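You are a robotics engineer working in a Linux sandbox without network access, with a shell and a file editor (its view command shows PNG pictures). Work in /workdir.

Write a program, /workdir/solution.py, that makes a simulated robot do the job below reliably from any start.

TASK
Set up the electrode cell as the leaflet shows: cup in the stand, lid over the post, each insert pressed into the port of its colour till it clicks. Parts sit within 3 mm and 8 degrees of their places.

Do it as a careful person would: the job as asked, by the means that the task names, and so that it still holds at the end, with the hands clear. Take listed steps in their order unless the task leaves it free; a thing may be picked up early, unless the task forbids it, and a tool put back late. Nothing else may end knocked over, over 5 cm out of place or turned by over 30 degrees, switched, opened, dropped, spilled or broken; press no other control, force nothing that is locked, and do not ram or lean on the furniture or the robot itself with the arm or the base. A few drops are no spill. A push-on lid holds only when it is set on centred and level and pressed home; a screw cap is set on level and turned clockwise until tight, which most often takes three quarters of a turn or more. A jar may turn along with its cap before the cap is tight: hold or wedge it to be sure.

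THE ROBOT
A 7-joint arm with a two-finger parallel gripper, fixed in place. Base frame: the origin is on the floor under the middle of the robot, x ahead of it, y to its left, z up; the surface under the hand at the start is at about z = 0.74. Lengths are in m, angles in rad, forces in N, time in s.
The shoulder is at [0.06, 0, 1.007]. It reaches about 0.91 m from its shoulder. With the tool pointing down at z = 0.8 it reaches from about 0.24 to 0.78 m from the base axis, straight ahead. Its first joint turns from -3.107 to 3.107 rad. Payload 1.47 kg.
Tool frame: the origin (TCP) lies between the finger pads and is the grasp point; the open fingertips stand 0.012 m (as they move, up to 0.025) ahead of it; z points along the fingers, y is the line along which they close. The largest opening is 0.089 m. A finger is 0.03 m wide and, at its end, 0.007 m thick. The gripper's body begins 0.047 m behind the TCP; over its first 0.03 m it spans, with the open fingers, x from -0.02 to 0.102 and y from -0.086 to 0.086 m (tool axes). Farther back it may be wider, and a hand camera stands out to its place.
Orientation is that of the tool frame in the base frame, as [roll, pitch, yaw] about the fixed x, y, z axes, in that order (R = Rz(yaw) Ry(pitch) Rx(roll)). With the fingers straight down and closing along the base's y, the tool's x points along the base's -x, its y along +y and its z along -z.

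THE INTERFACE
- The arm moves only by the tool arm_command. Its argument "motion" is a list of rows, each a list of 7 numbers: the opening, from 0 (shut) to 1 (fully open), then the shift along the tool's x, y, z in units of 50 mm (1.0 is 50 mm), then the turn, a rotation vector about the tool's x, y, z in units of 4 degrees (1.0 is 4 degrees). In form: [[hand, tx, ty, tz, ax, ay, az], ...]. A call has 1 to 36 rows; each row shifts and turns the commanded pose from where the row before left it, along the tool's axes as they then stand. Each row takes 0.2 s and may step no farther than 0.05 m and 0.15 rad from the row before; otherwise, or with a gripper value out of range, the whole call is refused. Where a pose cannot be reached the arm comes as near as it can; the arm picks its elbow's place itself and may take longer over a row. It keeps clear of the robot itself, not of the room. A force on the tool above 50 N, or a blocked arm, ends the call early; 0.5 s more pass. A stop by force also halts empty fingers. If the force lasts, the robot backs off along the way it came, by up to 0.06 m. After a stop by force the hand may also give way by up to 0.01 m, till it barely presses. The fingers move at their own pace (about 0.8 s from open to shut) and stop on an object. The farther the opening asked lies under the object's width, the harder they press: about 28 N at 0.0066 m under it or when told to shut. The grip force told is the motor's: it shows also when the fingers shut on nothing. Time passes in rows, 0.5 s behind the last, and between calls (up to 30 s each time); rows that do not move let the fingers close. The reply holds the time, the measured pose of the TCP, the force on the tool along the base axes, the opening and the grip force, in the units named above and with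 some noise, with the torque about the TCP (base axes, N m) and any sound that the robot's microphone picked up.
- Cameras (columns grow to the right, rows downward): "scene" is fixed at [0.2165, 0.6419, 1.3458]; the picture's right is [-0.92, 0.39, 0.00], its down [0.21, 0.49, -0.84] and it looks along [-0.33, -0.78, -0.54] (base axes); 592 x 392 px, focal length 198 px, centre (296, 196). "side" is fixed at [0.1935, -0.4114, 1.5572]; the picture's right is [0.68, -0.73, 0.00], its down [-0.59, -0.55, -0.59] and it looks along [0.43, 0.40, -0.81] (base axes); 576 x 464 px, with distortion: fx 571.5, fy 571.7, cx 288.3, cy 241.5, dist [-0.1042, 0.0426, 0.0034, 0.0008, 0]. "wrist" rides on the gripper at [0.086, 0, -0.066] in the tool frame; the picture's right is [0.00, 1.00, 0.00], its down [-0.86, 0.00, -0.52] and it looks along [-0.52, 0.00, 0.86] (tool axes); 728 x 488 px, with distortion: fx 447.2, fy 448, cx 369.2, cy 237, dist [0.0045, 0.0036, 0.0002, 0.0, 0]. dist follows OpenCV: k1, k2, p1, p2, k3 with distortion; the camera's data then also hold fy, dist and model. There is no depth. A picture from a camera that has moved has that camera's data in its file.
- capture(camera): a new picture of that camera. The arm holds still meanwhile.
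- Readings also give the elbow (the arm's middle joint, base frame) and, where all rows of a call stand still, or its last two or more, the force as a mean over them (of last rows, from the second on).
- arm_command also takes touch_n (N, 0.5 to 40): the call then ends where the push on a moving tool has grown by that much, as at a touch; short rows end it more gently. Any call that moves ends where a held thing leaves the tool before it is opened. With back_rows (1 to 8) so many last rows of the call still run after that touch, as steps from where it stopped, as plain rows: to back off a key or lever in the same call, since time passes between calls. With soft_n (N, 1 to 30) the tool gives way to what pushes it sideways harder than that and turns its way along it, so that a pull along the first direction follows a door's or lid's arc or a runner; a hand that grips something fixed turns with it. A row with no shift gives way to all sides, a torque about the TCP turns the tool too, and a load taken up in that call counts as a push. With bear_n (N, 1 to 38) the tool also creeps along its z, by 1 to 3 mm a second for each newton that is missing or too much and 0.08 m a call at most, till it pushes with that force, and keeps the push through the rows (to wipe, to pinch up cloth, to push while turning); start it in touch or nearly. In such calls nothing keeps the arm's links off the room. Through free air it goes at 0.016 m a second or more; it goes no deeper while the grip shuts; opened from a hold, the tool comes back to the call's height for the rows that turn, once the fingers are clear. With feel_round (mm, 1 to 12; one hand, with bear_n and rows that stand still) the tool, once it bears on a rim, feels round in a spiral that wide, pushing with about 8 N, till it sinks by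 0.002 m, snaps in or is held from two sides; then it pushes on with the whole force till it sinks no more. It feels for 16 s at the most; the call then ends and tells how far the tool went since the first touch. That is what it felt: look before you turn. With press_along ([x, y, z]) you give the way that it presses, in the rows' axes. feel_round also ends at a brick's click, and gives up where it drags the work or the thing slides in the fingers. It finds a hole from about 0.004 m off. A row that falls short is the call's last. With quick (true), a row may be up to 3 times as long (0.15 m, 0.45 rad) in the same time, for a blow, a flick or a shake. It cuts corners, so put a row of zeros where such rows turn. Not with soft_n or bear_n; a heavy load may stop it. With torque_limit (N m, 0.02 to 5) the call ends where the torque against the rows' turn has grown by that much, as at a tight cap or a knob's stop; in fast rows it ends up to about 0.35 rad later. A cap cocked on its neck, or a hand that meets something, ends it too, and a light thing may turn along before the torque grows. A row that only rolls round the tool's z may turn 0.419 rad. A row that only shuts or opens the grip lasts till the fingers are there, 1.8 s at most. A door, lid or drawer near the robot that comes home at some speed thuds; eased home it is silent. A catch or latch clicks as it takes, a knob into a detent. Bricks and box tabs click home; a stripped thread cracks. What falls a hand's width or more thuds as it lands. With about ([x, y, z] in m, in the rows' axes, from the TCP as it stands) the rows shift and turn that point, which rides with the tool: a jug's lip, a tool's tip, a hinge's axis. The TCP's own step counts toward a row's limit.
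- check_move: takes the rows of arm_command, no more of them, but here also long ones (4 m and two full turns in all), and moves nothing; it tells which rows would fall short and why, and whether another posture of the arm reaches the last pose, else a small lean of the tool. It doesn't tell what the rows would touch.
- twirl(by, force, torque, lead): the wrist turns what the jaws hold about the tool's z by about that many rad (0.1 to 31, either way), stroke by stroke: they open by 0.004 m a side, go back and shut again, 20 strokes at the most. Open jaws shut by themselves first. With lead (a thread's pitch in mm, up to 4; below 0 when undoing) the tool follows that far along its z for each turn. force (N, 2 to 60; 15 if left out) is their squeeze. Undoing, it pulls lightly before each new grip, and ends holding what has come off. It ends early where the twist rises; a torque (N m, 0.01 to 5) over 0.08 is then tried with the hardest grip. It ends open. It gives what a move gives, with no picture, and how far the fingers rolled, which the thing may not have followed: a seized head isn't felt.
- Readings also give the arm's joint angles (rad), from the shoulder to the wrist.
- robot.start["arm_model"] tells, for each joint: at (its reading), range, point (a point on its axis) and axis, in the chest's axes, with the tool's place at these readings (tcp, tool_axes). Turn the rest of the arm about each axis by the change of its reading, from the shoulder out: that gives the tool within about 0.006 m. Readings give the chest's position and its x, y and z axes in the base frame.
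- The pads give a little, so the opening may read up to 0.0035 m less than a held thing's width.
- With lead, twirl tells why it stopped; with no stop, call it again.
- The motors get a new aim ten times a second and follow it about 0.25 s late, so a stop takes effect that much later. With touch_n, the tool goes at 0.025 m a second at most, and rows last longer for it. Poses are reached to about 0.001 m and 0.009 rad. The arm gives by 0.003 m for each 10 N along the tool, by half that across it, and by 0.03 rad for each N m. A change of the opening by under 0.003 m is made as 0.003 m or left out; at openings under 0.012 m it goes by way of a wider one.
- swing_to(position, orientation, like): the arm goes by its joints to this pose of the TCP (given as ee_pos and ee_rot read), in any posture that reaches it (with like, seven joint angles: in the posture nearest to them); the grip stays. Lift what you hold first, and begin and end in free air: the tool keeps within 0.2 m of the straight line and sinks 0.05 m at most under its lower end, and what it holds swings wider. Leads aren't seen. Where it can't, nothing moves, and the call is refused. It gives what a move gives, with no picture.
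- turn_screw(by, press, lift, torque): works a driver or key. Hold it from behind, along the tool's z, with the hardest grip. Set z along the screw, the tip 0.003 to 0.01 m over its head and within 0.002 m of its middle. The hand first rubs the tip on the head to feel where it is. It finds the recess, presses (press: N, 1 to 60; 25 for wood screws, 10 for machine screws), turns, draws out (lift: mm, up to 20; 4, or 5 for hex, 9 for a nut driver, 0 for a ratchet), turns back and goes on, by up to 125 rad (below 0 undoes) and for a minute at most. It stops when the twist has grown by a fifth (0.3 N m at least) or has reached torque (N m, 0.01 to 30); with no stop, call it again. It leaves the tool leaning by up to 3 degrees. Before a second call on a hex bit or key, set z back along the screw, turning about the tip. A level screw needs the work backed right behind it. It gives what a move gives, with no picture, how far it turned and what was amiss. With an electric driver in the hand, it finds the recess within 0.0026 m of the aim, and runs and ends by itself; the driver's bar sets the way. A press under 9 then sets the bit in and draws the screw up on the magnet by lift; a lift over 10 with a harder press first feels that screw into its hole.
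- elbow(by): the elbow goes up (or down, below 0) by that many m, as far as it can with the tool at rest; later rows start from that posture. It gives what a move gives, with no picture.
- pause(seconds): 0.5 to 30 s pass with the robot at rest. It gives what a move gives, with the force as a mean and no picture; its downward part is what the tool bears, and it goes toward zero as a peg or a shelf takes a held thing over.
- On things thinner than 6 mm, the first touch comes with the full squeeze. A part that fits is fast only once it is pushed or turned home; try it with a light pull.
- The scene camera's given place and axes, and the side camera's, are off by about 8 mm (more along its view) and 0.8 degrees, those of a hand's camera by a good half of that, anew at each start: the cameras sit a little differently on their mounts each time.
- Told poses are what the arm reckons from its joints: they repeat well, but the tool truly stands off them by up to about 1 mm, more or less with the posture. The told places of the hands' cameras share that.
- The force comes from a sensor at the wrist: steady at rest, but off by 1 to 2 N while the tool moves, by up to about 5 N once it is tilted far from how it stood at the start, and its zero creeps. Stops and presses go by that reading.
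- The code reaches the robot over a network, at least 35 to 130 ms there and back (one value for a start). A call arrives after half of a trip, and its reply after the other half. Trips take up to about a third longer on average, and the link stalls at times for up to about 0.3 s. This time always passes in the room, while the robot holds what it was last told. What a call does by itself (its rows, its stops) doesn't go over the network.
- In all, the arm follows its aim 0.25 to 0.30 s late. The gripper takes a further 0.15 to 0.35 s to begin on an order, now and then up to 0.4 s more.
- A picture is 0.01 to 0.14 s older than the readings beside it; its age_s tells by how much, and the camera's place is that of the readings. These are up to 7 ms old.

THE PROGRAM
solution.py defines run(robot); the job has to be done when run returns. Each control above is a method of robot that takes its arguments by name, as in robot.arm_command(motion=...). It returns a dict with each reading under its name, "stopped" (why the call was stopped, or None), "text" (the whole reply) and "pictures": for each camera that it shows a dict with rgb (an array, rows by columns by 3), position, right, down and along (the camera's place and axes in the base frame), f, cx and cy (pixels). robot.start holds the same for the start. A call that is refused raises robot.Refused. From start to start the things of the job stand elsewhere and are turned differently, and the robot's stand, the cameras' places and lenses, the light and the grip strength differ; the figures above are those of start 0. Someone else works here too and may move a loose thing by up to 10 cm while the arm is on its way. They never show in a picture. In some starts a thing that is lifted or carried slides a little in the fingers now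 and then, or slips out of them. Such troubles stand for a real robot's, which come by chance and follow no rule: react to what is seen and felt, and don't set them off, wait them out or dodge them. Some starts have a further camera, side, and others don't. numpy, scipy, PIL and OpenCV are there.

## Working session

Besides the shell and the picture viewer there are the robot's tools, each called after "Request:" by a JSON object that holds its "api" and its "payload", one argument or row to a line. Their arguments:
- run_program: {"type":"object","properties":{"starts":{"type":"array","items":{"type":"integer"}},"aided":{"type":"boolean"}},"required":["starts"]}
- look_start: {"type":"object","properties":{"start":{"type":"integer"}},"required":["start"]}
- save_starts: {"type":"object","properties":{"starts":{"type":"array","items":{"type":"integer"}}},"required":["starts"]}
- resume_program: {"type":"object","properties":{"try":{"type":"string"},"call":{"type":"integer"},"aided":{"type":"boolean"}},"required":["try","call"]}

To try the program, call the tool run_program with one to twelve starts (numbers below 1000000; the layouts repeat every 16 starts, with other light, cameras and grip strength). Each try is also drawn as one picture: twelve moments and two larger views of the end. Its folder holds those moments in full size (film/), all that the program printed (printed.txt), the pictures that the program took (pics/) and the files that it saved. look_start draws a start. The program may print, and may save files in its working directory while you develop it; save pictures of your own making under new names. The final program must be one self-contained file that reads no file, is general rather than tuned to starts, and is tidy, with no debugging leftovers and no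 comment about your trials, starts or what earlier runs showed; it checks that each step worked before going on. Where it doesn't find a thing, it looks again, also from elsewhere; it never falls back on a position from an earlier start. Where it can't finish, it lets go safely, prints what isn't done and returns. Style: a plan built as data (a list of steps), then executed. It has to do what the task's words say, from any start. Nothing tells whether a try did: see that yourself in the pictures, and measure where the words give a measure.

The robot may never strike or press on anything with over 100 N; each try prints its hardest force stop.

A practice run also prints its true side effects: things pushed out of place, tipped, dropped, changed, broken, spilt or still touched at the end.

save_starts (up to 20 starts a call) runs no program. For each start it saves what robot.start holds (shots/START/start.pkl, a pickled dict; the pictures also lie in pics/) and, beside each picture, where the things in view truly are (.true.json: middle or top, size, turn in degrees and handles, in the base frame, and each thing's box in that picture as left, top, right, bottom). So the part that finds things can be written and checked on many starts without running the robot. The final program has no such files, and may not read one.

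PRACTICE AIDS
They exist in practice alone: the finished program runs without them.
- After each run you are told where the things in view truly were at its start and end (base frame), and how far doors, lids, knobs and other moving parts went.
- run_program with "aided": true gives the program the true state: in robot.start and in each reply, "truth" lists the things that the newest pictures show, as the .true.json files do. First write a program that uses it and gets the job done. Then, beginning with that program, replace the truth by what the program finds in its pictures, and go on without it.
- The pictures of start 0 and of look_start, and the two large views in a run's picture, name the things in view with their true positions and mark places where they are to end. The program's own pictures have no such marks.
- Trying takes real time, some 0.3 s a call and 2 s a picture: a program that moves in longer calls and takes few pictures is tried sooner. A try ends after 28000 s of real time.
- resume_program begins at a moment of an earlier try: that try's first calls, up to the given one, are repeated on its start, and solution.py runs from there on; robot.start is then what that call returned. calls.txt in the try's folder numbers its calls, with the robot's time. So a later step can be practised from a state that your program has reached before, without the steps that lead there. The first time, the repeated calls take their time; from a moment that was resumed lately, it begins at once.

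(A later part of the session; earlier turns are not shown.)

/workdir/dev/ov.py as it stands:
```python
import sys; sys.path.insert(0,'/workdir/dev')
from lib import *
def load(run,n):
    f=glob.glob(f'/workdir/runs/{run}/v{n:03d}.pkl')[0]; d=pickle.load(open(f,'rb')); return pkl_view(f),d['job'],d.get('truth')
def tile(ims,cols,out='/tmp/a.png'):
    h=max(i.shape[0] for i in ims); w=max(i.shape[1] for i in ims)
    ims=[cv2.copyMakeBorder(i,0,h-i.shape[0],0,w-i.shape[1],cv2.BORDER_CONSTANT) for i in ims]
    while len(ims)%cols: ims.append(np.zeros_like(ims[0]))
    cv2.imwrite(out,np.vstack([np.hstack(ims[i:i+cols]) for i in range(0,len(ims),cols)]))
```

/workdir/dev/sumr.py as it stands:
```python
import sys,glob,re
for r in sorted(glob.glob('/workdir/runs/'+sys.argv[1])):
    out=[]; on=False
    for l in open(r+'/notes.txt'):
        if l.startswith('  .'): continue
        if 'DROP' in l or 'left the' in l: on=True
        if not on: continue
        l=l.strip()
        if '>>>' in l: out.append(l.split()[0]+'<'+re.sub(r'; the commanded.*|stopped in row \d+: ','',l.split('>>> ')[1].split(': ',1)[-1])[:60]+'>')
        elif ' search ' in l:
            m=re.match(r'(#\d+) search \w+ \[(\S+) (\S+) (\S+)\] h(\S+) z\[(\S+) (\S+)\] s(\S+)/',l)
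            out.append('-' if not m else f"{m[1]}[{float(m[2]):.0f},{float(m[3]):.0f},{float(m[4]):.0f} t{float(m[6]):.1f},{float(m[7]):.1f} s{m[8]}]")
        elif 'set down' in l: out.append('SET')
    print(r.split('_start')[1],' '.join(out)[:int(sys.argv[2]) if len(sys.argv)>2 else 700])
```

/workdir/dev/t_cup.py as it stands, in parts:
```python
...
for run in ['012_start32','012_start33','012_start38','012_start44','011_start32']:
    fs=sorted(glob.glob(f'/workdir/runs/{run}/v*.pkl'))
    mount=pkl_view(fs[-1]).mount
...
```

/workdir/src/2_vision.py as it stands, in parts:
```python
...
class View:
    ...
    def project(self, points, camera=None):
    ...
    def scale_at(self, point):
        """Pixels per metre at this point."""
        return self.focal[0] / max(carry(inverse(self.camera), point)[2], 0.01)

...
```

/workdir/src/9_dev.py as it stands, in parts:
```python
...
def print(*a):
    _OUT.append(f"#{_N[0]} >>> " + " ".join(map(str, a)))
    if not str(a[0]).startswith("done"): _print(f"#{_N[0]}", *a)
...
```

Request:
{"api": "run_program", "payload": {
  "starts": [66,67,68,69,70,72,74,75,76,77,78,79],
  "aided": true
}}

```text
start 66: the program ran to its end; ended at 308 s after 154 calls; force stops 0; side effects: none; picture: runs/015_start66/film.png
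truly, at the start (base frame, m): cell stand middle [0.561, 0.141, 0.797], turned 9.0 degrees; glass cell cup middle [0.585, 0.444, 0.783], turned 18.0 degrees; cell lid middle [0.618, 0.287, 0.757], turned -86.0 degrees; port stopper middle [0.568, -0.184, 0.816], turned -75.0 degrees; gas inlet tube middle [0.559, -0.149, 0.803], turned -75.0 degrees; counter electrode middle [0.55, -0.115, 0.812], turned -75.0 degrees; reference electrode middle [0.541, -0.08, 0.819], turned -75.0 degrees; working electrode middle [0.532, -0.045, 0.827], turned -75.0 degrees; cell parts board middle [0.56, 0.359, 0.744], turned -88.0 degrees
truly, at the end (base frame, m): cell stand middle [0.561, 0.141, 0.797], turned 9.0 degrees; glass cell cup middle [0.561, 0.136, 0.797], turned 78.0 degrees; cell lid middle [0.559, 0.148, 0.834], turned 8.0 degrees; port stopper middle [0.568, -0.184, 0.816], turned -75.0 degrees; gas inlet tube middle [0.559, -0.149, 0.803], turned -75.0 degrees; counter electrode middle [0.55, -0.115, 0.812], turned -75.0 degrees; reference electrode middle [0.541, -0.08, 0.819], turned -75.0 degrees; working electrode middle [0.532, -0.045, 0.827], turned -75.0 degrees; cell leaflet middle [0.817, 0.213, 0.873], turned -97.0 degrees; cell parts board middle [0.56, 0.359, 0.744], turned -88.0 degrees; electrode holder middle [0.55, -0.115, 0.778], turned -75.0 degrees
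#79 lid over the post: the hand was stopped on its way: practice drop
#110 lid over the post: the hand met something on its way to the lid

start 67: the program ran to its end; ended at 280 s after 143 calls; force stops 0; side effects: none; picture: runs/015_start67/film.png
truly, at the start (base frame, m): cell stand middle [0.707, -0.06, 0.797], turned 36.0 degrees; glass cell cup middle [0.707, 0.201, 0.783], turned -11.0 degrees; cell lid middle [0.6, 0.236, 0.755], turned 72.0 degrees; port stopper middle [0.645, -0.363, 0.816], turned -82.0 degrees; gas inlet tube middle [0.64, -0.328, 0.803], turned -82.0 degrees; counter electrode middle [0.635, -0.292, 0.812], turned -82.0 degrees; reference electrode middle [0.63, -0.256, 0.819], turned -82.0 degrees; working electrode middle [0.625, -0.221, 0.827], turned -82.0 degrees; electrode holder middle [0.635, -0.292, 0.778], turned -82.0 degrees
truly, at the end (base frame, m): cell stand middle [0.707, -0.06, 0.797], turned 36.0 degrees; glass cell cup middle [0.71, -0.065, 0.797], turned -56.0 degrees; cell lid middle [0.702, -0.055, 0.834], turned 35.0 degrees; port stopper middle [0.645, -0.363, 0.816], turned -82.0 degrees; gas inlet tube middle [0.64, -0.328, 0.803], turned -82.0 degrees; counter electrode middle [0.635, -0.292, 0.812], turned -82.0 degrees; reference electrode middle [0.63, -0.256, 0.819], turned -82.0 degrees; working electrode middle [0.625, -0.221, 0.827], turned -82.0 degrees; cell leaflet middle [0.912, -0.002, 0.873], turned -90.0 degrees; electrode holder middle [0.635, -0.292, 0.778], turned -82.0 degrees; cell parts board middle [0.659, 0.17, 0.744], turned -96.0 degrees; blue scrub top middle [0.897, -0.432, 0.788], its own corners (two of the hem, then the upper outer ends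) [[0.803, -0.441, 0.747], [0.907, -0.413, 0.746], [0.816, -0.562, 0.756], [0.828, -0.373, 0.745]], the middle of its top edge [1.007, -0.465, 0.749], 12% lying open
#75 lid over the post: the hand was stopped on its way: practice drop

start 68: the program ran to its end; ended at 190 s after 112 calls; force stops 0; side effects: none; picture: runs/015_start68/film.png
truly, at the start (base frame, m): cell stand middle [0.719, 0.06, 0.797], turned -117.0 degrees; glass cell cup middle [0.643, 0.311, 0.783], turned -131.0 degrees; cell lid middle [0.635, 0.205, 0.757], turned 100.0 degrees; port stopper middle [0.619, -0.276, 0.816], turned -102.0 degrees; gas inlet tube middle [0.627, -0.24, 0.803], turned -102.0 degrees; counter electrode middle [0.634, -0.205, 0.812], turned -102.0 degrees; reference electrode middle [0.642, -0.17, 0.819], turned -102.0 degrees; working electrode middle [0.65, -0.135, 0.826], turned -102.0 degrees; electrode holder middle [0.634, -0.205, 0.778], turned -102.0 degrees
truly, at the end (base frame, m): cell stand middle [0.719, 0.06, 0.797], turned -117.0 degrees; glass cell cup middle [0.715, 0.061, 0.797], turned -131.0 degrees; cell lid middle [0.725, 0.056, 0.834], turned -115.0 degrees; port stopper middle [0.619, -0.276, 0.816], turned -102.0 degrees; gas inlet tube middle [0.627, -0.24, 0.803], turned -102.0 degrees; counter electrode middle [0.634, -0.205, 0.812], turned -102.0 degrees; reference electrode middle [0.642, -0.17, 0.819], turned -102.0 degrees; working electrode middle [0.65, -0.135, 0.826], turned -102.0 degrees; cell leaflet middle [0.92, 0.039, 0.873], turned -92.0 degrees; cell parts board middle [0.659, 0.272, 0.744], turned -89.0 degrees; electrode holder middle [0.634, -0.205, 0.778], turned -102.0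 degrees; blue scrub top middle [0.897, -0.332, 0.788], its own corners (two of the hem, then the upper outer ends) [[0.803, -0.341, 0.747], [0.907, -0.313, 0.746], [0.816, -0.462, 0.756], [0.828, -0.273, 0.745]], the middle of its top edge [1.007, -0.365, 0.749], 12% lying open
#85 lid over the post: the hand was stopped on its way: practice drop

start 69: the program ran to its end; ended at 191 s after 112 calls; force stops 0; side effects: none; picture: runs/015_start69/film.png
truly, at the start (base frame, m): cell stand middle [0.68, -0.026, 0.797], turned -92.0 degrees; glass cell cup middle [0.68, 0.292, 0.78], turned 8.0 degrees; cell lid middle [0.65, 0.124, 0.757], turned 1.0 degrees; port stopper middle [0.689, -0.31, 0.816], turned -80.0 degrees; gas inlet tube middle [0.683, -0.274, 0.803], turned -80.0 degrees; counter electrode middle [0.676, -0.239, 0.812], turned -80.0 degrees; reference electrode middle [0.67, -0.203, 0.819], turned -80.0 degrees; working electrode middle [0.663, -0.168, 0.827], turned -80.0 degrees; electrode holder middle [0.676, -0.239, 0.778], turned -80.0 degrees
truly, at the end (base frame, m): cell stand middle [0.68, -0.026, 0.797], turned -92.0 degrees; glass cell cup middle [0.674, -0.026, 0.797], turned 7.0 degrees; cell lid middle [0.687, -0.026, 0.834], turned -92.0 degrees; port stopper middle [0.689, -0.31, 0.816], turned -80.0 degrees; gas inlet tube middle [0.683, -0.274, 0.803], turned -80.0 degrees; counter electrode middle [0.676, -0.239, 0.812], turned -80.0 degrees; reference electrode middle [0.67, -0.203, 0.819], turned -80.0 degrees; working electrode middle [0.663, -0.168, 0.827], turned -80.0 degrees; cell leaflet middle [0.882, 0.09, 0.873], turned -90.0 degrees; electrode holder middle [0.676, -0.239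, 0.778], turned -80.0 degrees; cell parts board middle [0.628, 0.194, 0.744], turned -77.0 degrees; blue scrub top middle [0.897, -0.382, 0.788], its own corners (two of the hem, then the upper outer ends) [[0.803, -0.391, 0.747], [0.907, -0.363, 0.746], [0.816, -0.512, 0.756], [0.828, -0.323, 0.745]], the middle of its top edge [1.007, -0.415, 0.749], 12% lying open
#85 lid over the post: the hand was stopped on its way: practice drop

start 70: the program ran to its end; ended at 183 s after 108 calls; force stops 0; side effects: none; picture: runs/015_start70/film.png
truly, at the start (base frame, m): cell stand middle [0.616, 0.096, 0.797], turned -156.0 degrees; glass cell cup middle [0.621, 0.368, 0.783], turned 9.0 degrees; cell lid middle [0.61, 0.249, 0.757], turned -93.0 degrees; port stopper middle [0.651, -0.232, 0.816], turned -98.0 degrees; gas inlet tube middle [0.656, -0.196, 0.803], turned -98.0 degrees; counter electrode middle [0.661, -0.161, 0.812], turned -98.0 degrees; reference electrode middle [0.666, -0.125, 0.819], turned -98.0 degrees; working electrode middle [0.672, -0.09, 0.827], turned -98.0 degrees; cell parts board middle [0.612, 0.291, 0.744], turned -93.0 degrees
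truly, at the end (base frame, m): cell stand middle [0.616, 0.096, 0.797], turned -156.0 degrees; glass cell cup middle [0.613, 0.1, 0.797], turned -53.0 degrees; cell lid middle [0.618, 0.089, 0.834], turned -155.0 degrees; port stopper middle [0.651, -0.232, 0.816], turned -98.0 degrees; gas inlet tube middle [0.656, -0.196, 0.803], turned -98.0 degrees; counter electrode middle [0.661, -0.161, 0.812], turned -98.0 degrees; reference electrode middle [0.666, -0.125, 0.819], turned -98.0 degrees; working electrode middle [0.672, -0.09, 0.827], turned -98.0 degrees; cell parts board middle [0.612, 0.291, 0.744], turned -93.0 degrees; cell leaflet middle [0.839, 0.207, 0.873], turned -95.0 degrees; electrode holder middle [0.661, -0.161, 0.778], turned -98.0 degrees
#79 lid over the post: the hand was stopped on its way: practice drop

start 72: the program ran to its end; ended at 188 s after 107 calls; force stops 0; side effects: none; picture: runs/015_start72/film.png
truly, at the start (base frame, m): cell stand middle [0.561, -0.007, 0.797], turned 115.0 degrees; glass cell cup middle [0.536, 0.253, 0.78], turned 65.0 degrees; cell lid middle [0.649, 0.245, 0.757], turned -31.0 degrees; port stopper middle [0.583, -0.296, 0.816], turned -89.0 degrees; gas inlet tube middle [0.583, -0.26, 0.803], turned -89.0 degrees; counter electrode middle [0.582, -0.224, 0.812], turned -89.0 degrees; reference electrode middle [0.582, -0.188, 0.819], turned -89.0 degrees; working electrode middle [0.582, -0.152, 0.827], turned -89.0 degrees; electrode holder middle [0.582, -0.224, 0.778], turned -89.0 degrees
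truly, at the end (base frame, m): cell stand middle [0.561, -0.007, 0.797], turned 115.0 degrees; glass cell cup middle [0.565, -0.005, 0.797], turned 64.0 degrees; cell lid middle [0.553, -0.01, 0.834], turned 116.0 degrees; port stopper middle [0.583, -0.296, 0.816], turned -89.0 degrees; gas inlet tube middle [0.583, -0.26, 0.803], turned -89.0 degrees; counter electrode middle [0.582, -0.224, 0.812], turned -89.0 degrees; reference electrode middle [0.582, -0.188, 0.819], turned -89.0 degrees; working electrode middle [0.582, -0.152, 0.827], turned -89.0 degrees; electrode holder middle [0.582, -0.224, 0.778], turned -89.0 degrees; cell parts board middle [0.61, 0.21, 0.744], turned -90.0 degrees; cell leaflet middle [0.832, 0.057, 0.873], turned -91.0 degrees
#75 lid over the post: the hand was stopped on its way: practice drop

start 74: the program ran to its end; ended at 184 s after 104 calls; force stops 0; side effects: none; picture: runs/015_start74/film.png
truly, at the start (base frame, m): cell stand middle [0.668, 0.139, 0.797], turned 67.0 degrees; glass cell cup middle [0.631, 0.46, 0.781], turned -134.0 degrees; cell lid middle [0.622, 0.308, 0.757], turned -3.0 degrees; port stopper middle [0.631, -0.134, 0.816], turned -85.0 degrees; gas inlet tube middle [0.628, -0.098, 0.803], turned -85.0 degrees; counter electrode middle [0.625, -0.062, 0.812], turned -85.0 degrees; reference electrode middle [0.621, -0.027, 0.819], turned -85.0 degrees; working electrode middle [0.618, 0.009, 0.827], turned -85.0 degrees; electrode holder middle [0.625, -0.062, 0.778], turned -85.0 degrees; cell parts board middle [0.586, 0.354, 0.744], turned -90.0 degrees
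truly, at the end (base frame, m): cell stand middle [0.668, 0.139, 0.797], turned 67.0 degrees; glass cell cup middle [0.672, 0.136, 0.797], turned -27.0 degrees; cell lid middle [0.661, 0.141, 0.834], turned 66.0 degrees; port stopper middle [0.631, -0.134, 0.816], turned -85.0 degrees; gas inlet tube middle [0.628, -0.098, 0.803], turned -85.0 degrees; counter electrode middle [0.625, -0.062, 0.812], turned -85.0 degrees; reference electrode middle [0.621, -0.027, 0.819], turned -85.0 degrees; working electrode middle [0.618, 0.009, 0.827], turned -85.0 degrees; cell leaflet middle [0.867, 0.157, 0.873], turned -90.0 degrees; electrode holder middle [0.625, -0.062, 0.778], turned -85.0 degrees; cell parts board middle [0.586, 0.354, 0.744], turned -90.0 degrees; blue scrub top middle [0.847, -0.232, 0.788], its own corners (two of the hem, then the upper outer ends) [[0.753, -0.241, 0.747], [0.857, -0.213, 0.746], [0.766, -0.362, 0.756], [0.778, -0.173, 0.745]], the middle of its top edge [0.957, -0.265, 0.749], 12% lying open
#75 lid over the post: the hand was stopped on its way: practice drop

start 75: the program ran to its end; ended at 310 s after 168 calls; force stops 0; side effects: none; picture: runs/015_start75/film.png
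truly, at the start (base frame, m): cell stand middle [0.641, 0.092, 0.797], turned -156.0 degrees; glass cell cup middle [0.59, 0.411, 0.783], turned -99.0 degrees; cell lid middle [0.537, 0.296, 0.753], turned 83.0 degrees; port stopper middle [0.598, -0.213, 0.816], turned -92.0 degrees; gas inlet tube middle [0.599, -0.177, 0.803], turned -92.0 degrees; counter electrode middle [0.6, -0.141, 0.812], turned -92.0 degrees; reference electrode middle [0.602, -0.105, 0.819], turned -92.0 degrees; working electrode middle [0.603, -0.069, 0.827], turned -92.0 degrees; electrode holder middle [0.6, -0.141, 0.778], turned -92.0 degrees
truly, at the end (base frame, m): cell stand middle [0.641, 0.092, 0.797], turned -156.0 degrees; glass cell cup middle [0.638, 0.097, 0.797], turned -50.0 degrees; cell lid middle [0.643, 0.085, 0.834], turned -156.0 degrees; gas inlet tube middle [0.599, -0.177, 0.803], turned -92.0 degrees; counter electrode middle [0.6, -0.141, 0.812], turned -92.0 degrees; reference electrode middle [0.602, -0.105, 0.819], turned -92.0 degrees; working electrode middle [0.603, -0.069, 0.827], turned -92.0 degrees; cell leaflet middle [0.85, 0.119, 0.873], turned -95.0 degrees; electrode holder middle [0.6, -0.141, 0.778], turned -92.0 degrees; cell parts board middle [0.612, 0.335, 0.744], turned -85.0 degrees; blue scrub top middle [0.847, -0.282, 0.788], its own corners (two of the hem, then the upper outer ends) [[0.753, -0.291, 0.747], [0.857, -0.263, 0.746], [0.766, -0.412, 0.756], [0.778, -0.223, 0.745]], the middle of its top edge [0.957, -0.315, 0.749], 12% lying open
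#44 cup in the stand: the hand was stopped on its way: stopped in row 7: the held thing left the tool; the commanded pose is now the measured one
#89 lid over the post: the hand was stopped on its way: practice drop
#139 lid over the post: the hand was stopped on its way: stopped in row 7: the held thing left the tool; the commanded pose is now the measured one

start 76: the program ran to its end; ended at 298 s after 152 calls; force stops 0; side effects: none; picture: runs/015_start76/film.png
truly, at the start (base frame, m): cell stand middle [0.739, 0.089, 0.797], turned -82.0 degrees; glass cell cup middle [0.718, 0.329, 0.783], turned 86.0 degrees; cell lid middle [0.724, 0.227, 0.757], turned -125.0 degrees; port stopper middle [0.704, -0.178, 0.816], turned -82.0 degrees; gas inlet tube middle [0.699, -0.142, 0.803], turned -82.0 degrees; counter electrode middle [0.693, -0.106, 0.812], turned -82.0 degrees; reference electrode middle [0.688, -0.071, 0.819], turned -82.0 degrees; working electrode middle [0.683, -0.035, 0.827], turned -82.0 degrees; electrode holder middle [0.693, -0.106, 0.778], turned -82.0 degrees
truly, at the end (base frame, m): cell stand middle [0.739, 0.089, 0.797], turned -82.0 degrees; glass cell cup middle [0.733, 0.088, 0.797], turned 86.0 degrees; cell lid middle [0.746, 0.09, 0.834], turned -83.0 degrees; port stopper middle [0.704, -0.178, 0.816], turned -82.0 degrees; gas inlet tube middle [0.699, -0.142, 0.803], turned -82.0 degrees; counter electrode middle [0.693, -0.106, 0.812], turned -82.0 degrees; reference electrode middle [0.688, -0.071, 0.819], turned -82.0 degrees; working electrode middle [0.683, -0.035, 0.827], turned -82.0 degrees; electrode holder middle [0.693, -0.106, 0.778], turned -82.0 degrees; cell leaflet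 middle [0.972, 0.114, 0.873], turned -88.0 degrees; cell parts board middle [0.749, 0.313, 0.744], turned -104.0 degrees; blue scrub top middle [0.947, -0.282, 0.788], its own corners (two of the hem, then the upper outer ends) [[0.853, -0.291, 0.747], [0.957, -0.263, 0.746], [0.866, -0.412, 0.756], [0.878, -0.223, 0.745]], the middle of its top edge [1.057, -0.315, 0.749], 12% lying open
#83 lid over the post: the hand was stopped on its way: practice drop

start 77: the program ran to its end; ended at 675 s after 381 calls; force stops 0; side effects: none; picture: runs/015_start77/film.png
truly, at the start (base frame, m): cell stand middle [0.531, 0.015, 0.797], turned -108.0 degrees; glass cell cup middle [0.623, 0.297, 0.78], turned 116.0 degrees; cell lid middle [0.557, 0.197, 0.757], turned 28.0 degrees; port stopper middle [0.567, -0.327, 0.816], turned -73.0 degrees; gas inlet tube middle [0.556, -0.292, 0.803], turned -73.0 degrees; counter electrode middle [0.545, -0.258, 0.812], turned -73.0 degrees; reference electrode middle [0.535, -0.224, 0.819], turned -73.0 degrees; working electrode middle [0.524, -0.189, 0.827], turned -73.0 degrees; cell parts board middle [0.535, 0.217, 0.744], turned -100.0 degrees; cell leaflet middle [0.789, -0.003, 0.873], turned -82.0 degrees
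truly, at the end (base frame, m): cell stand middle [0.531, 0.015, 0.797], turned -108.0 degrees; glass cell cup middle [0.526, 0.016, 0.797], turned 147.0 degrees; cell lid middle [0.574, 0.087, 0.758], turned -87.0 degrees; port stopper middle [0.567, -0.327, 0.816], turned -73.0 degrees; gas inlet tube middle [0.556, -0.292, 0.803], turned -73.0 degrees; counter electrode middle [0.545, -0.258, 0.812], turned -73.0 degrees; reference electrode middle [0.535, -0.224, 0.819], turned -73.0 degrees; working electrode middle [0.524, -0.189, 0.827], turned -73.0 degrees; electrode holder middle [0.545, -0.258, 0.778], turned -73.0 degrees; blue scrub top middle [0.797, -0.382, 0.788], its own corners (two of the hem, then the upper outer ends) [[0.703, -0.391, 0.747], [0.807, -0.363, 0.746], [0.716, -0.512, 0.756], [0.728, -0.323, 0.745]], the middle of its top edge [0.907, -0.415, 0.749], 12% lying open
#76 lid over the post: the hand was stopped on its way: practice drop
#137 lid over the post: the lid was not found
#170 lid over the post: the hand did not get to its place
#218 lid over the post: the lid was not found
#251 lid over the post: the hand did not get to its place
#300 lid over the post: the lid was not found
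#333 lid over the post: the hand did not get to its place
#381 lid over the post: the lid was not found
#381 not done: lid over the post

start 78: the program ran to its end; ended at 194 s after 115 calls; force stops 0; side effects: none; picture: runs/015_start78/film.png
truly, at the start (base frame, m): cell stand middle [0.691, 0.036, 0.797], turned -144.0 degrees; glass cell cup middle [0.779, 0.202, 0.781], turned -5.0 degrees; cell lid middle [0.646, 0.194, 0.755], turned -171.0 degrees; port stopper middle [0.699, -0.259, 0.816], turned -105.0 degrees; gas inlet tube middle [0.708, -0.224, 0.803], turned -105.0 degrees; counter electrode middle [0.718, -0.189, 0.812], turned -105.0 degrees; reference electrode middle [0.727, -0.155, 0.819], turned -105.0 degrees; working electrode middle [0.737, -0.12, 0.827], turned -105.0 degrees; cell parts board middle [0.716, 0.24, 0.744], turned -96.0 degrees
truly, at the end (base frame, m): cell stand middle [0.691, 0.036, 0.797], turned -144.0 degrees; glass cell cup middle [0.688, 0.04, 0.797], turned -37.0 degrees; cell lid middle [0.695, 0.03, 0.834], turned -145.0 degrees; port stopper middle [0.699, -0.259, 0.816], turned -105.0 degrees; gas inlet tube middle [0.708, -0.224, 0.803], turned -105.0 degrees; counter electrode middle [0.718, -0.189, 0.812], turned -105.0 degrees; reference electrode middle [0.727, -0.155, 0.819], turned -105.0 degrees; working electrode middle [0.737, -0.12, 0.827], turned -105.0 degrees; cell parts board middle [0.716, 0.24, 0.744], turned -96.0 degrees; electrode holder middle [0.718, -0.189, 0.778], turned -105.0 degrees; cell leaflet middle [0.962, 0.109, 0.873], turned -92.0 degrees
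#80 lid over the post: the hand was stopped on its way: practice drop

start 79: the program ran to its end; ended at 460 s after 268 calls; force stops 0; side effects: none; picture: runs/015_start79/film.png
truly, at the start (base frame, m): cell stand middle [0.651, 0.041, 0.797], turned -2.0 degrees; glass cell cup middle [0.659, 0.327, 0.783], turned 14.0 degrees; cell lid middle [0.654, 0.231, 0.757], turned 165.0 degrees; port stopper middle [0.66, -0.281, 0.816], turned -84.0 degrees; gas inlet tube middle [0.656, -0.245, 0.803], turned -84.0 degrees; counter electrode middle [0.652, -0.209, 0.812], turned -84.0 degrees; reference electrode middle [0.649, -0.173, 0.819], turned -84.0 degrees; working electrode middle [0.645, -0.137, 0.827], turned -84.0 degrees; electrode holder middle [0.652, -0.209, 0.778], turned -84.0 degrees
truly, at the end (base frame, m): cell stand middle [0.651, 0.041, 0.797], turned -2.0 degrees; glass cell cup middle [0.573, 0.312, 0.768], turned 100.0 degrees; cell lid middle [0.654, 0.231, 0.757], turned 165.0 degrees; port stopper middle [0.66, -0.281, 0.816], turned -84.0 degrees; gas inlet tube middle [0.656, -0.245, 0.803], turned -84.0 degrees; counter electrode middle [0.652, -0.209, 0.812], turned -84.0 degrees; reference electrode middle [0.649, -0.173, 0.819], turned -84.0 degrees; working electrode middle [0.645, -0.137, 0.827], turned -84.0 degrees; electrode holder middle [0.652, -0.209, 0.778], turned -84.0 degrees
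#67 cup in the stand: the hand was stopped on its way: stopped in row 7: the held thing left the tool; the commanded pose is now the measured one
#109 cup in the stand: the cup was not found
#118 cup in the stand: the hand did not get to its place
#161 cup in the stand: the cup was not found
#170 cup in the stand: the hand did not get to its place
#214 cup in the stand: the cup was not found
#223 cup in the stand: the hand did not get to its place
#268 cup in the stand: the cup was not found
#268 not done: cup in the stand; lid over the post
```

```bash
cd /workdir; python3 dev/sumr.py '015*' 420; grep -A8 "#109 >>>" runs/015_start79/notes.txt | cut -c1-260;  grep -B6 "#118 >>>" runs/015_start79/notes.txt | cut -c1-300; grep -B7 "#67 >>>" runs/015_start79/notes.txt | cut -c1-200;  grep -B6 "#44 >>>" runs/015_start75/notes.txt | cut -c1-200; cat > dev/t_tmp.py <<'E'
from ov import *
ims=[]
for run,key,cnt in [('015_start77','lid',4),('015_start79','cup',4),('015_start66','lid',4)]:
    k=0
    for f in sorted(glob.glob(f'/workdir/runs/{run}/v*.pkl')):
        n=int(f[-7:-4]); v,job,truth=load(run,n)
        if not job['fell'] or (run[-2:]=='66' and n<95): continue
        t=[x for x in truth if key in x['name']]
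        if not t: continue
        if k==0: print(run,n,t[0])
        c=np.array(t[0]['centre']); uv=v.project(c); h=int(v.scale_at(c)*.075)
        im=np.clip(v.image[:,:,::-1],0,255).astype(np.uint8)
        im=cv2.getRectSubPix(im,(2*h,2*h),tuple(map(float,uv)))
        im=cv2.resize(im,(260,260),interpolation=cv2.INTER_CUBIC); cv2.putText(im,f'{run[-2:]}/{n}',(3,14),0,.5,(0,0,255),1); ims.append(im); k+=1
        if k==cnt: break
tile(ims,4)
E
cd dev; python3 t_tmp.py
```

```text
66 #79<the hand was stopped on its way: practice drop> #82[645,239,741 t-0.0,-0.0 s0.99] #87[645,239,740 t0.0,-0.0 s0.97] SET #106[342,150,740 t-0.0,-0.0 s0.93] #110<the hand met something on its way to the lid> #113[346,153,740 t-0.0,-0.0 s0.93] SET #131[345,205,759 t-0.0,0.0 s0.97] #154<lid over the post>
67 #75<the hand was stopped on its way: practice drop> #78[570,-42,742 t0.0,0.0 s0.97] #82[570,-43,740 t0.0,0.0 s0.97] SET #99[492,151,740 t-0.0,-0.0 s0.92] SET #118[495,211,760 t0.0,0.0 s0.98] #143<lid over the post>
68 #85<the hand was stopped on its way: practice drop> #89[714,61,844 t-0.0,0.0 s0.99] #112<lid over the post>
69 #85<the hand was stopped on its way: practice drop> #88[668,-26,852 t-0.3,0.0 s0.99] #112<lid over the post>
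70 #79<the hand was stopped on its way: practice drop> #82[557,194,767 t-0.1,-0.2 s0.97] #108<lid over the post>
72 #75<the hand was stopped on its way: practice drop> #78[626,213,766 t0.0,-0.0 s1.00] #107<lid over the post>
74 #75<the hand was stopped on its way: practice drop> #78[582,234,760 t0.0,-0.0 s0.99] #104<lid over the post>
75 #44<the hand was stopped on its way: the held thing left the too> #47[589,418,819 t0.0,-0.1 s1.00] #76[639,97,761 t-0.0,-0.0 s0.79] #76<cup in the stand> #89<the hand was stopped on its way: practice drop> #92[484,136,745 t0.0,0.0 s1.00] #96[482,134,740 t0.0,0.0 s0.97] SET #113[420,149,740 t-0.0,-0.0 s0.93] SET #131[420,203,760 t0.0,-0.0 s0.99] #139<the hand was stopped on its way: the held thing left the too> #143[4
76 #83<the hand was stopped on its way: practice drop> #86[738,205,745 t0.0,0.2 s1.00] #91[739,205,745 t0.0,0.2 s1.00] SET #109[513,150,740 t0.0,0.0 s0.90] SET #128[510,218,759 t0.0,-0.0 s0.98] #152<lid over the post>
77 #76<the hand was stopped on its way: practice drop> - - - #88[562,91,764 t-0.3,-0.4 s0.90] - - - - - - - - - - - - - - - #137<the lid was not found> - - - - - - - - - #170<the hand did not get to its place> - - - - - - - - - - - - - - - #218<the lid was not found> - - - - - - - - - #251<the hand did not get to its place> - - - - - - - - - - - - - - - #300<the lid was not found> - - - - - - - - - #333<the hand did not
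78 #80<the hand was stopped on its way: practice drop> #83[666,130,771 t-0.1,0.1 s0.95] #115<lid over the post>
79 #67<the hand was stopped on its way: the held thing left the too> - - - - - - - - - - - - - - #109<the cup was not found> - - #118<the hand did not get to its place> - - - - - - - - - - - - - - #161<the cup was not found> - - #170<the hand did not get to its place> - - - - - - - - - - - - - - #214<the cup was not found> - - #223<the hand did not get to its place> - - - - - - - - - - - - - - #268<the cup was not found
#109 >>> cup in the stand: the cup was not found
  .110 t186.3 arm_c 21  p[0.6248, 0.3086, 1.0701] F[0.2, 0.36, 0.13] w0.0 g23.3 j7 0.347 
  .111 t187.5 arm_c 3  p[0.6254, 0.3091, 1.0698] F[-0.17, -0.14, 0.0] w0.0 g22.6 j7 0.349 
#112 search cup None
  .113 t191.5 arm_c 13  p[0.6486, 0.2776, 1.0681] F[-0.36, -0.16, -0.19] w0.0 g22.7 j7 -1.218 
  .114 t192.7 arm_c 3  p[0.6492, 0.2779, 1.0682] F[-0.16, 0.0, -0.11] w0.0 g22.7 j7 -1.22 
#115 search cup None
  .116 t197.2 arm_c 25  p[0.6254, 0.3203, 1.068] F[-0.4, 0.2, -0.1] w0.0 g22.7 j7 0.915 {'out of reach, approached as far as the arm can': 'row 16 (row 16: joint 1 at its end (1 is at the shoulder); short by 0.'}
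  .117 t198.1 arm_c 10  p[0.6243, 0.3202, 1.068] F[-0.4, 0.2, 0.0] w0.0 g23.2 j7 0.946 {'out of reach, approached as far as the arm can': 'row 1 (row 1: joint 1 at its end (1 is at the shoulder); short by 0.00'}
  .113 t191.5 arm_c 13  p[0.6486, 0.2776, 1.0681] F[-0.36, -0.16, -0.19] w0.0 g22.7 j7 -1.218 
  .114 t192.7 arm_c 3  p[0.6492, 0.2779, 1.0682] F[-0.16, 0.0, -0.11] w0.0 g22.7 j7 -1.22 
#115 search cup None
  .116 t197.2 arm_c 25  p[0.6254, 0.3203, 1.068] F[-0.4, 0.2, -0.1] w0.0 g22.7 j7 0.915 {'out of reach, approached as far as the arm can': 'row 16 (row 16: joint 1 at its end (1 is at the shoulder); short by 0.'}
  .117 t198.1 arm_c 10  p[0.6243, 0.3202, 1.068] F[-0.4, 0.2, 0.0] w0.0 g23.2 j7 0.946 {'out of reach, approached as far as the arm can': 'row 1 (row 1: joint 1 at its end (1 is at the shoulder); short by 0.00'}
  .118 t198.9 arm_c 10  p[0.6242, 0.3202, 1.0681] F[-0.5, 0.0, 0.2] w0.0 g22.5 j7 0.984 {'out of reach, approached as far as the arm can': 'row 1 (row 1: joint 1 at its end (1 is at the shoulder); short by 0.00'}
#118 >>> cup in the stand: the hand did not get to its place
  .62 t102.6 arm_c 16 ['touch_n=8'] p[0.6586, 0.3276, 0.8676] F[-0.39, 0.04, -0.05] w0.072 g0.0 j7 0.908 
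#63 track cup [660.0 327.3 818.4] h-0.0 z[0.003 0.002] s0.98/144 [659.9 327.3 818.4] h0.0 z[0.003 0.002] s0.98/144
#63 approach ['cup'] (1.48 -0.22 -1.37) 0.790 [659.9 327.3 816.2] h165.0 z[-0.003 -0.002] (0.038 0.76 1.13) 0.002
  .64 t104.0 arm_c 3  p[0.6597, 0.3275, 0.8665] F[-0.27, -0.03, -0.12] w0.072 g0.1 j7 0.902 
  .65 t107.7 arm_c 15 ['touch_n=4'] p[0.6601, 0.327, 0.8163] F[-0.24, -0.01, 0.06] w0.072 g0.0 j7 0.925 
  .66 t109.5 arm_c 3  p[0.6601, 0.3271, 0.8166] F[-0.3, -0.02, 0.14] w0.0545 g27.5 j7 0.925 
  .67 t112.0 arm_c 7  p[0.6598, 0.3273, 0.8564] F[-0.23, 0.0, -0.19] w0.0 g22.8 j7 0.913 {'stopped in row 7': 'the held thing left the tool; the commanded pose is now the measured o'}
#67 >>> cup in the stand: the hand was stopped on its way: stopped in row 7: the held thing left the tool; the commanded pose is now the measured one
#40 track cup [589.3 410.6 817.8] h0.0 z[-0.003 -0.002] s0.99/144 [589.3 410.6 817.7] h0.0 z[-0.003 -0.001] s0.99/144
#40 approach ['cup'] (-0.62 -0.66 -1.64) 0.488 [589.3 410.6 815.6] h-165.0 z[0.003 0.002] (0.05 0.40 1.07) 0.002
  .41 t67.9 arm_c 3  p[0.5899, 0.4113, 0.8662] F[-0.14, -0.14, -0.18] w0.072 g0.1 j7 0.471 
  .42 t71.5 arm_c 15 ['touch_n=4'] p[0.5894, 0.4113, 0.8164] F[-0.2, -0.14, -0.04] w0.072 g0.1 j7 0.478 
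  .43 t73.8 arm_c 3  p[0.5894, 0.4113, 0.8166] F[-0.16, -0.17, -0.01] w0.0548 g27.4 j7 0.478 
  .44 t75.5 arm_c 7  p[0.5896, 0.4109, 0.8568] F[-0.19, -0.23, -0.28] w0.044 g0.1 j7 0.471 {'stopped in row 7': 'the held thing left the tool; the commanded pose is now the measured o'}
#44 >>> cup in the stand: the hand was stopped on its way: stopped in row 7: the held thing left the tool; the commanded pose is now the measured one
015_start77 79 {'name': 'cell lid', 'centre': [0.574, 0.087, 0.758], 'size': [0.058, 0.083, 0.019], 'yaw': -87.0, 'tilt': 39, 'foot_top_z': [0.722, 0.793]}
015_start79 70 {'name': 'glass cell cup', 'centre': [0.573, 0.312, 0.768], 'size': [0.055, 0.055, 0.07], 'yaw': 100.0, 'tilt': 90, 'foot_top_z': [0.739, 0.796]}
015_start66 106 {'name': 'cell lid', 'centre': [0.342, 0.162, 0.75], 'size': [0.058, 0.083, 0.019], 'yaw': 180.0, 'tilt': 180, 'foot_top_z': [0.74, 0.759]}
```

View /tmp/a.png

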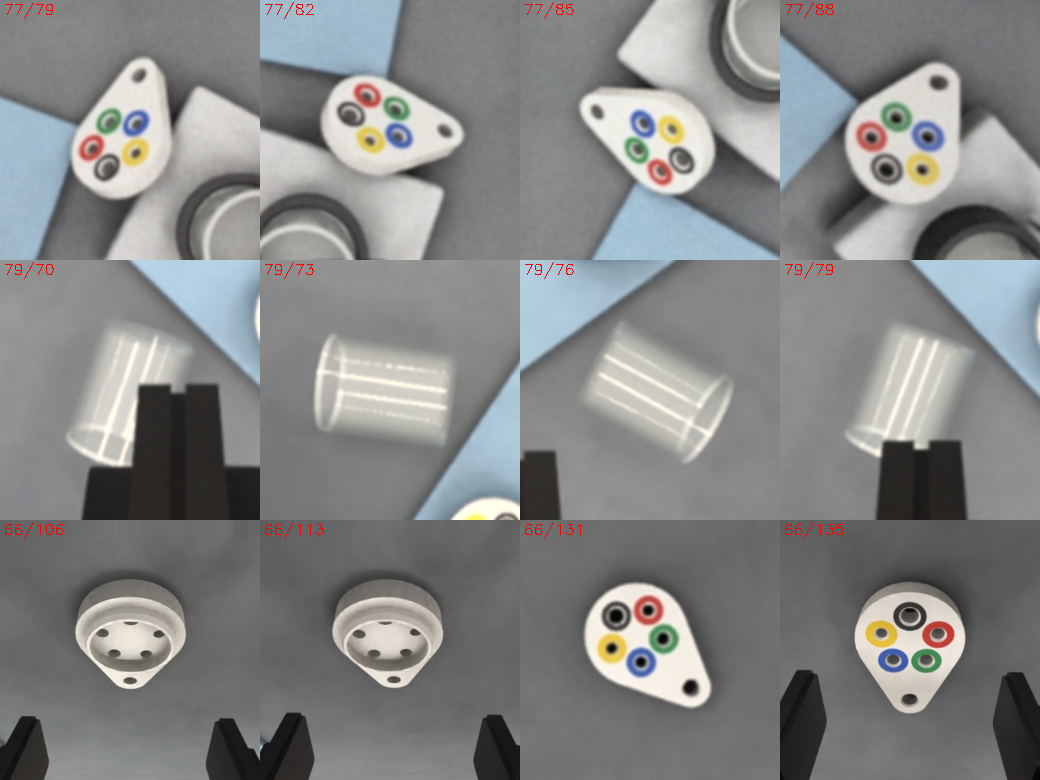

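```bash
cd /workdir; grep -A7 "^#88 search" runs/015_start77/notes.txt | cut -c1-200; grep -B4 "#110 >>>" runs/015_start66/notes.txt | cut -c1-200; python3 - <<'E'
import pickle,numpy as np
L=pickle.load(open('/workdir/runs/015_start79/log.pkl','rb'))
for i in range(66,125):
    n,kw,r=L[i]
    if n!='capture' and len(kw.get('motion',[0]*9))>3: print(i+1,n[:3],np.round(r.get('ee_pos'),2),np.round(r.get('joint angles'),1))
L=pickle.load(open('/workdir/runs/015_start66/log.pkl','rb'))
for i in range(96,128):
    n,kw,r=L[i]
    if n!='capture' and len(kw.get('motion',[0]*9))>3: print(i+2,n[:3],np.round(r.get('ee_pos'),3),np.round(r.get('joint angles'),1),r['force'])
E
```

```text
#88 search lid [561.7 91.4 764.1] h-97.8 z[-0.302 -0.411] s0.90/202
  .89 t155.4 arm_c 3  p[0.5861, 0.3081, 1.0586] F[0.02, 0.1, 0.17] w0.0756 g0.1 j7 -0.035 
  .90 t158.2 arm_c 11  p[0.5672, 0.1011, 0.9788] F[0.44, -0.26, -0.44] w0.0756 g0.1 j7 0.276 
  .91 t159.4 arm_c 3  p[0.5685, 0.1002, 0.9777] F[0.27, -0.09, -0.59] w0.0756 g0.0 j7 0.274 
  .92 t166.3 arm_c 31 ['touch_n=8'] p[0.5704, 0.1011, 0.8322] F[0.39, 0.09, -0.81] w0.0756 g0.2 j7 0.333 
  .93 t167.5 arm_c 3  p[0.5672, 0.1006, 0.8334] F[0.25, 0.12, -0.7] w0.0756 g0.2 j7 0.328 
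#94 search lid None
  .95 t169.5 arm_c 4  p[0.5679, 0.1005, 0.9099] F[-0.04, 0.15, -0.28] w0.0756 g0.0 j7 0.311 
  .108 t210.6 arm_c 36 ['touch_n=3'] p[0.3415, 0.1547, 0.7742] F[-0.5, 0.2, 0.9] w0.0759 g0.3 j7 -2.281 {'stopped in row 34': 'the force on the tool changed by as much as was asked; the commanded p'}
#108 floor lid True 12.240 (-0.50 0.20 0.90)
  .109 t212.1 arm_c 4  p[0.3568, 0.1283, 0.8044] F[-0.17, -0.31, 0.19] w0.0759 g0.0 j7 -2.279 
  .110 t219.5 arm_c 34  p[0.3419, 0.1541, 0.8169] F[-0.12, -0.19, -0.04] w0.0759 g0.0 j7 1.278 
#110 >>> lid over the post: the hand met something on its way to the lid
67 arm [0.66 0.33 0.86] [ 0.3  0.9  0.4  1.  -0.4  1.3  0.9]
68 arm [0.62 0.31 1.07] [-0.1  0.3  0.7  1.6 -0.3  0.9  0.2]
71 arm [0.65 0.28 1.07] [-0.2  0.8  1.   1.  -0.2  1.4 -1.4]
74 arm [0.61 0.34 1.07] [ 0.6  0.6  0.3  1.  -0.6  1.5  1.7]
77 arm [0.59 0.31 1.07] [ 0.1  0.1  0.5  1.8 -0.1  0.8  0.1]
80 arm [0.62 0.07 1.07] [-0.2 -0.   0.3  2.   0.   0.8 -0. ]
83 arm [ 0.61 -0.18  1.07] [-0.4  0.   0.1  1.9 -0.   0.8  0. ]
86 arm [ 0.66 -0.34  1.07] [-0.7  0.6  0.2  1.   0.3  1.3 -1.1]
89 arm [ 0.71 -0.04  1.07] [-0.4  0.6  0.4  1.1  0.2  1.4 -1.4]
92 arm [0.64 0.32 1.07] [ 0.6  0.6  0.1  1.  -0.5  1.4  1.5]
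95 arm [0.48 0.48 1.07] [ 0.8  0.4  0.3  1.3 -0.5  1.2  1.2]
98 arm [0.34 0.32 1.07] [ 0.8 -0.3  0.3  2.1 -0.4  1.3  1.6]
101 arm [0.38 0.04 1.07] [ 0.7 -1.  -0.4  2.6 -0.5  1.1  0.4]
104 arm [ 0.37 -0.22  1.07] [ 0.8 -1.3 -1.   2.2 -0.7  1.5 -0.6]
107 arm [ 0.45 -0.39  1.07] [ 0.8 -0.7 -1.3  1.9 -0.9  1.   0.6]
110 arm [0.62 0.31 1.07] [ 2.7 -0.5 -2.   1.6 -0.6  0.9  0.3]
113 arm [0.65 0.28 1.07] [ 2.8 -1.  -1.7  1.  -0.6  1.5 -1.2]
116 arm [0.63 0.32 1.07] [ 3.1 -1.  -1.6  1.  -1.2  1.8  0.9]
117 arm [0.62 0.32 1.07] [ 3.1 -1.  -1.6  1.  -1.2  1.8  0.9]
118 arm [0.62 0.32 1.07] [ 3.1 -0.9 -1.6  1.  -1.2  1.8  1. ]
119 swi [0.45 0.   1.15] [ 0.  -0.3 -0.   1.8  0.   1.6  0. ]
120 arm [0.63 0.31 1.07] [ 0.3  0.2  0.2  1.6 -0.1  0.8  0.1]
123 arm [0.65 0.28 1.07] [-0.   0.6  0.5  1.   0.2  1.4 -1.5]
100 arm [0.341 0.15  0.823] [ 0.5 -0.2  0.   2.8  0.   0.6  2.1] [-0.1, 0.0, -0.1]
102 arm [0.341 0.15  0.957] [ 0.5 -0.5  0.   2.6  0.   1.1  2. ] [-0.2, -0.2, 0.2]
103 arm [0.342 0.154 0.962] [ 0.6 -0.7 -0.3  2.7  0.3  1.   1.7] [-0.1, -0.3, 0.1]
104 arm [0.343 0.153 0.817] [ 0.8 -0.3 -0.5  2.9  0.7  0.5  1.3] [-0.1, -0.1, 0.1]
108 arm [0.342 0.155 0.774] [ 1.7 -0.5 -1.6  2.9 -0.2  0.2 -2.3] [-0.5, 0.2, 0.9]
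109 arm [0.357 0.128 0.804] [ 1.4 -0.5 -1.4  2.8 -0.2  0.4 -2.3] [-0.1, -0.2, 0.0]
110 arm [0.342 0.154 0.817] [ 0.7 -0.3 -0.4  2.9  0.7  0.5  1.3] [0.1, -0.3, -0.1]
115 arm [0.345 0.157 0.762] [ 0.8  0.  -0.4  2.8  1.1  0.5  0.8] [-1.0, -0.7, 1.4]
118 arm [0.345 0.157 0.807] [ 0.8 -0.2 -0.4  2.8  0.8  0.5  1.2] [0.0, -0.4, -0.7]
119 arm [0.345 0.156 0.974] [ 0.5 -0.6 -0.3  2.6  0.3  1.   1.6] [-0.2, -0.3, -0.9]
120 arm [0.341 0.175 0.989] [ 0.7  0.4  0.4  1.8 -0.7  2.2  2.8] [-0.4, -0.4, -0.9]
121 arm [0.341 0.175 0.814] [ 0.7  0.8  0.3  1.8 -0.7  2.   3. ] [-0.5, -0.5, -0.7]
122 arm [0.341 0.176 0.805] [ 0.7  0.8  0.3  1.8 -0.7  2.   3. ] [-0.4, -0.6, -0.7]
124 arm [0.342 0.174 0.783] [ 0.7  0.9  0.3  1.8 -0.7  1.9  3. ] [-0.5, -0.5, 0.2]
127 arm [0.342 0.233 0.793] [ 0.8  1.   0.3  1.5 -0.7  2.1  3. ] [-0.4, -0.3, -0.2]
128 arm [0.342 0.233 0.979] [ 0.8  0.6  0.3  1.6 -0.7  2.3  2.8] [-0.3, -0.2, -0.2]
129 arm [0.306 0.205 1.06 ] [ 0.9 -0.9 -0.1  2.6 -0.2  1.   0.2] [-0.2, 0.0, 0.0]
```

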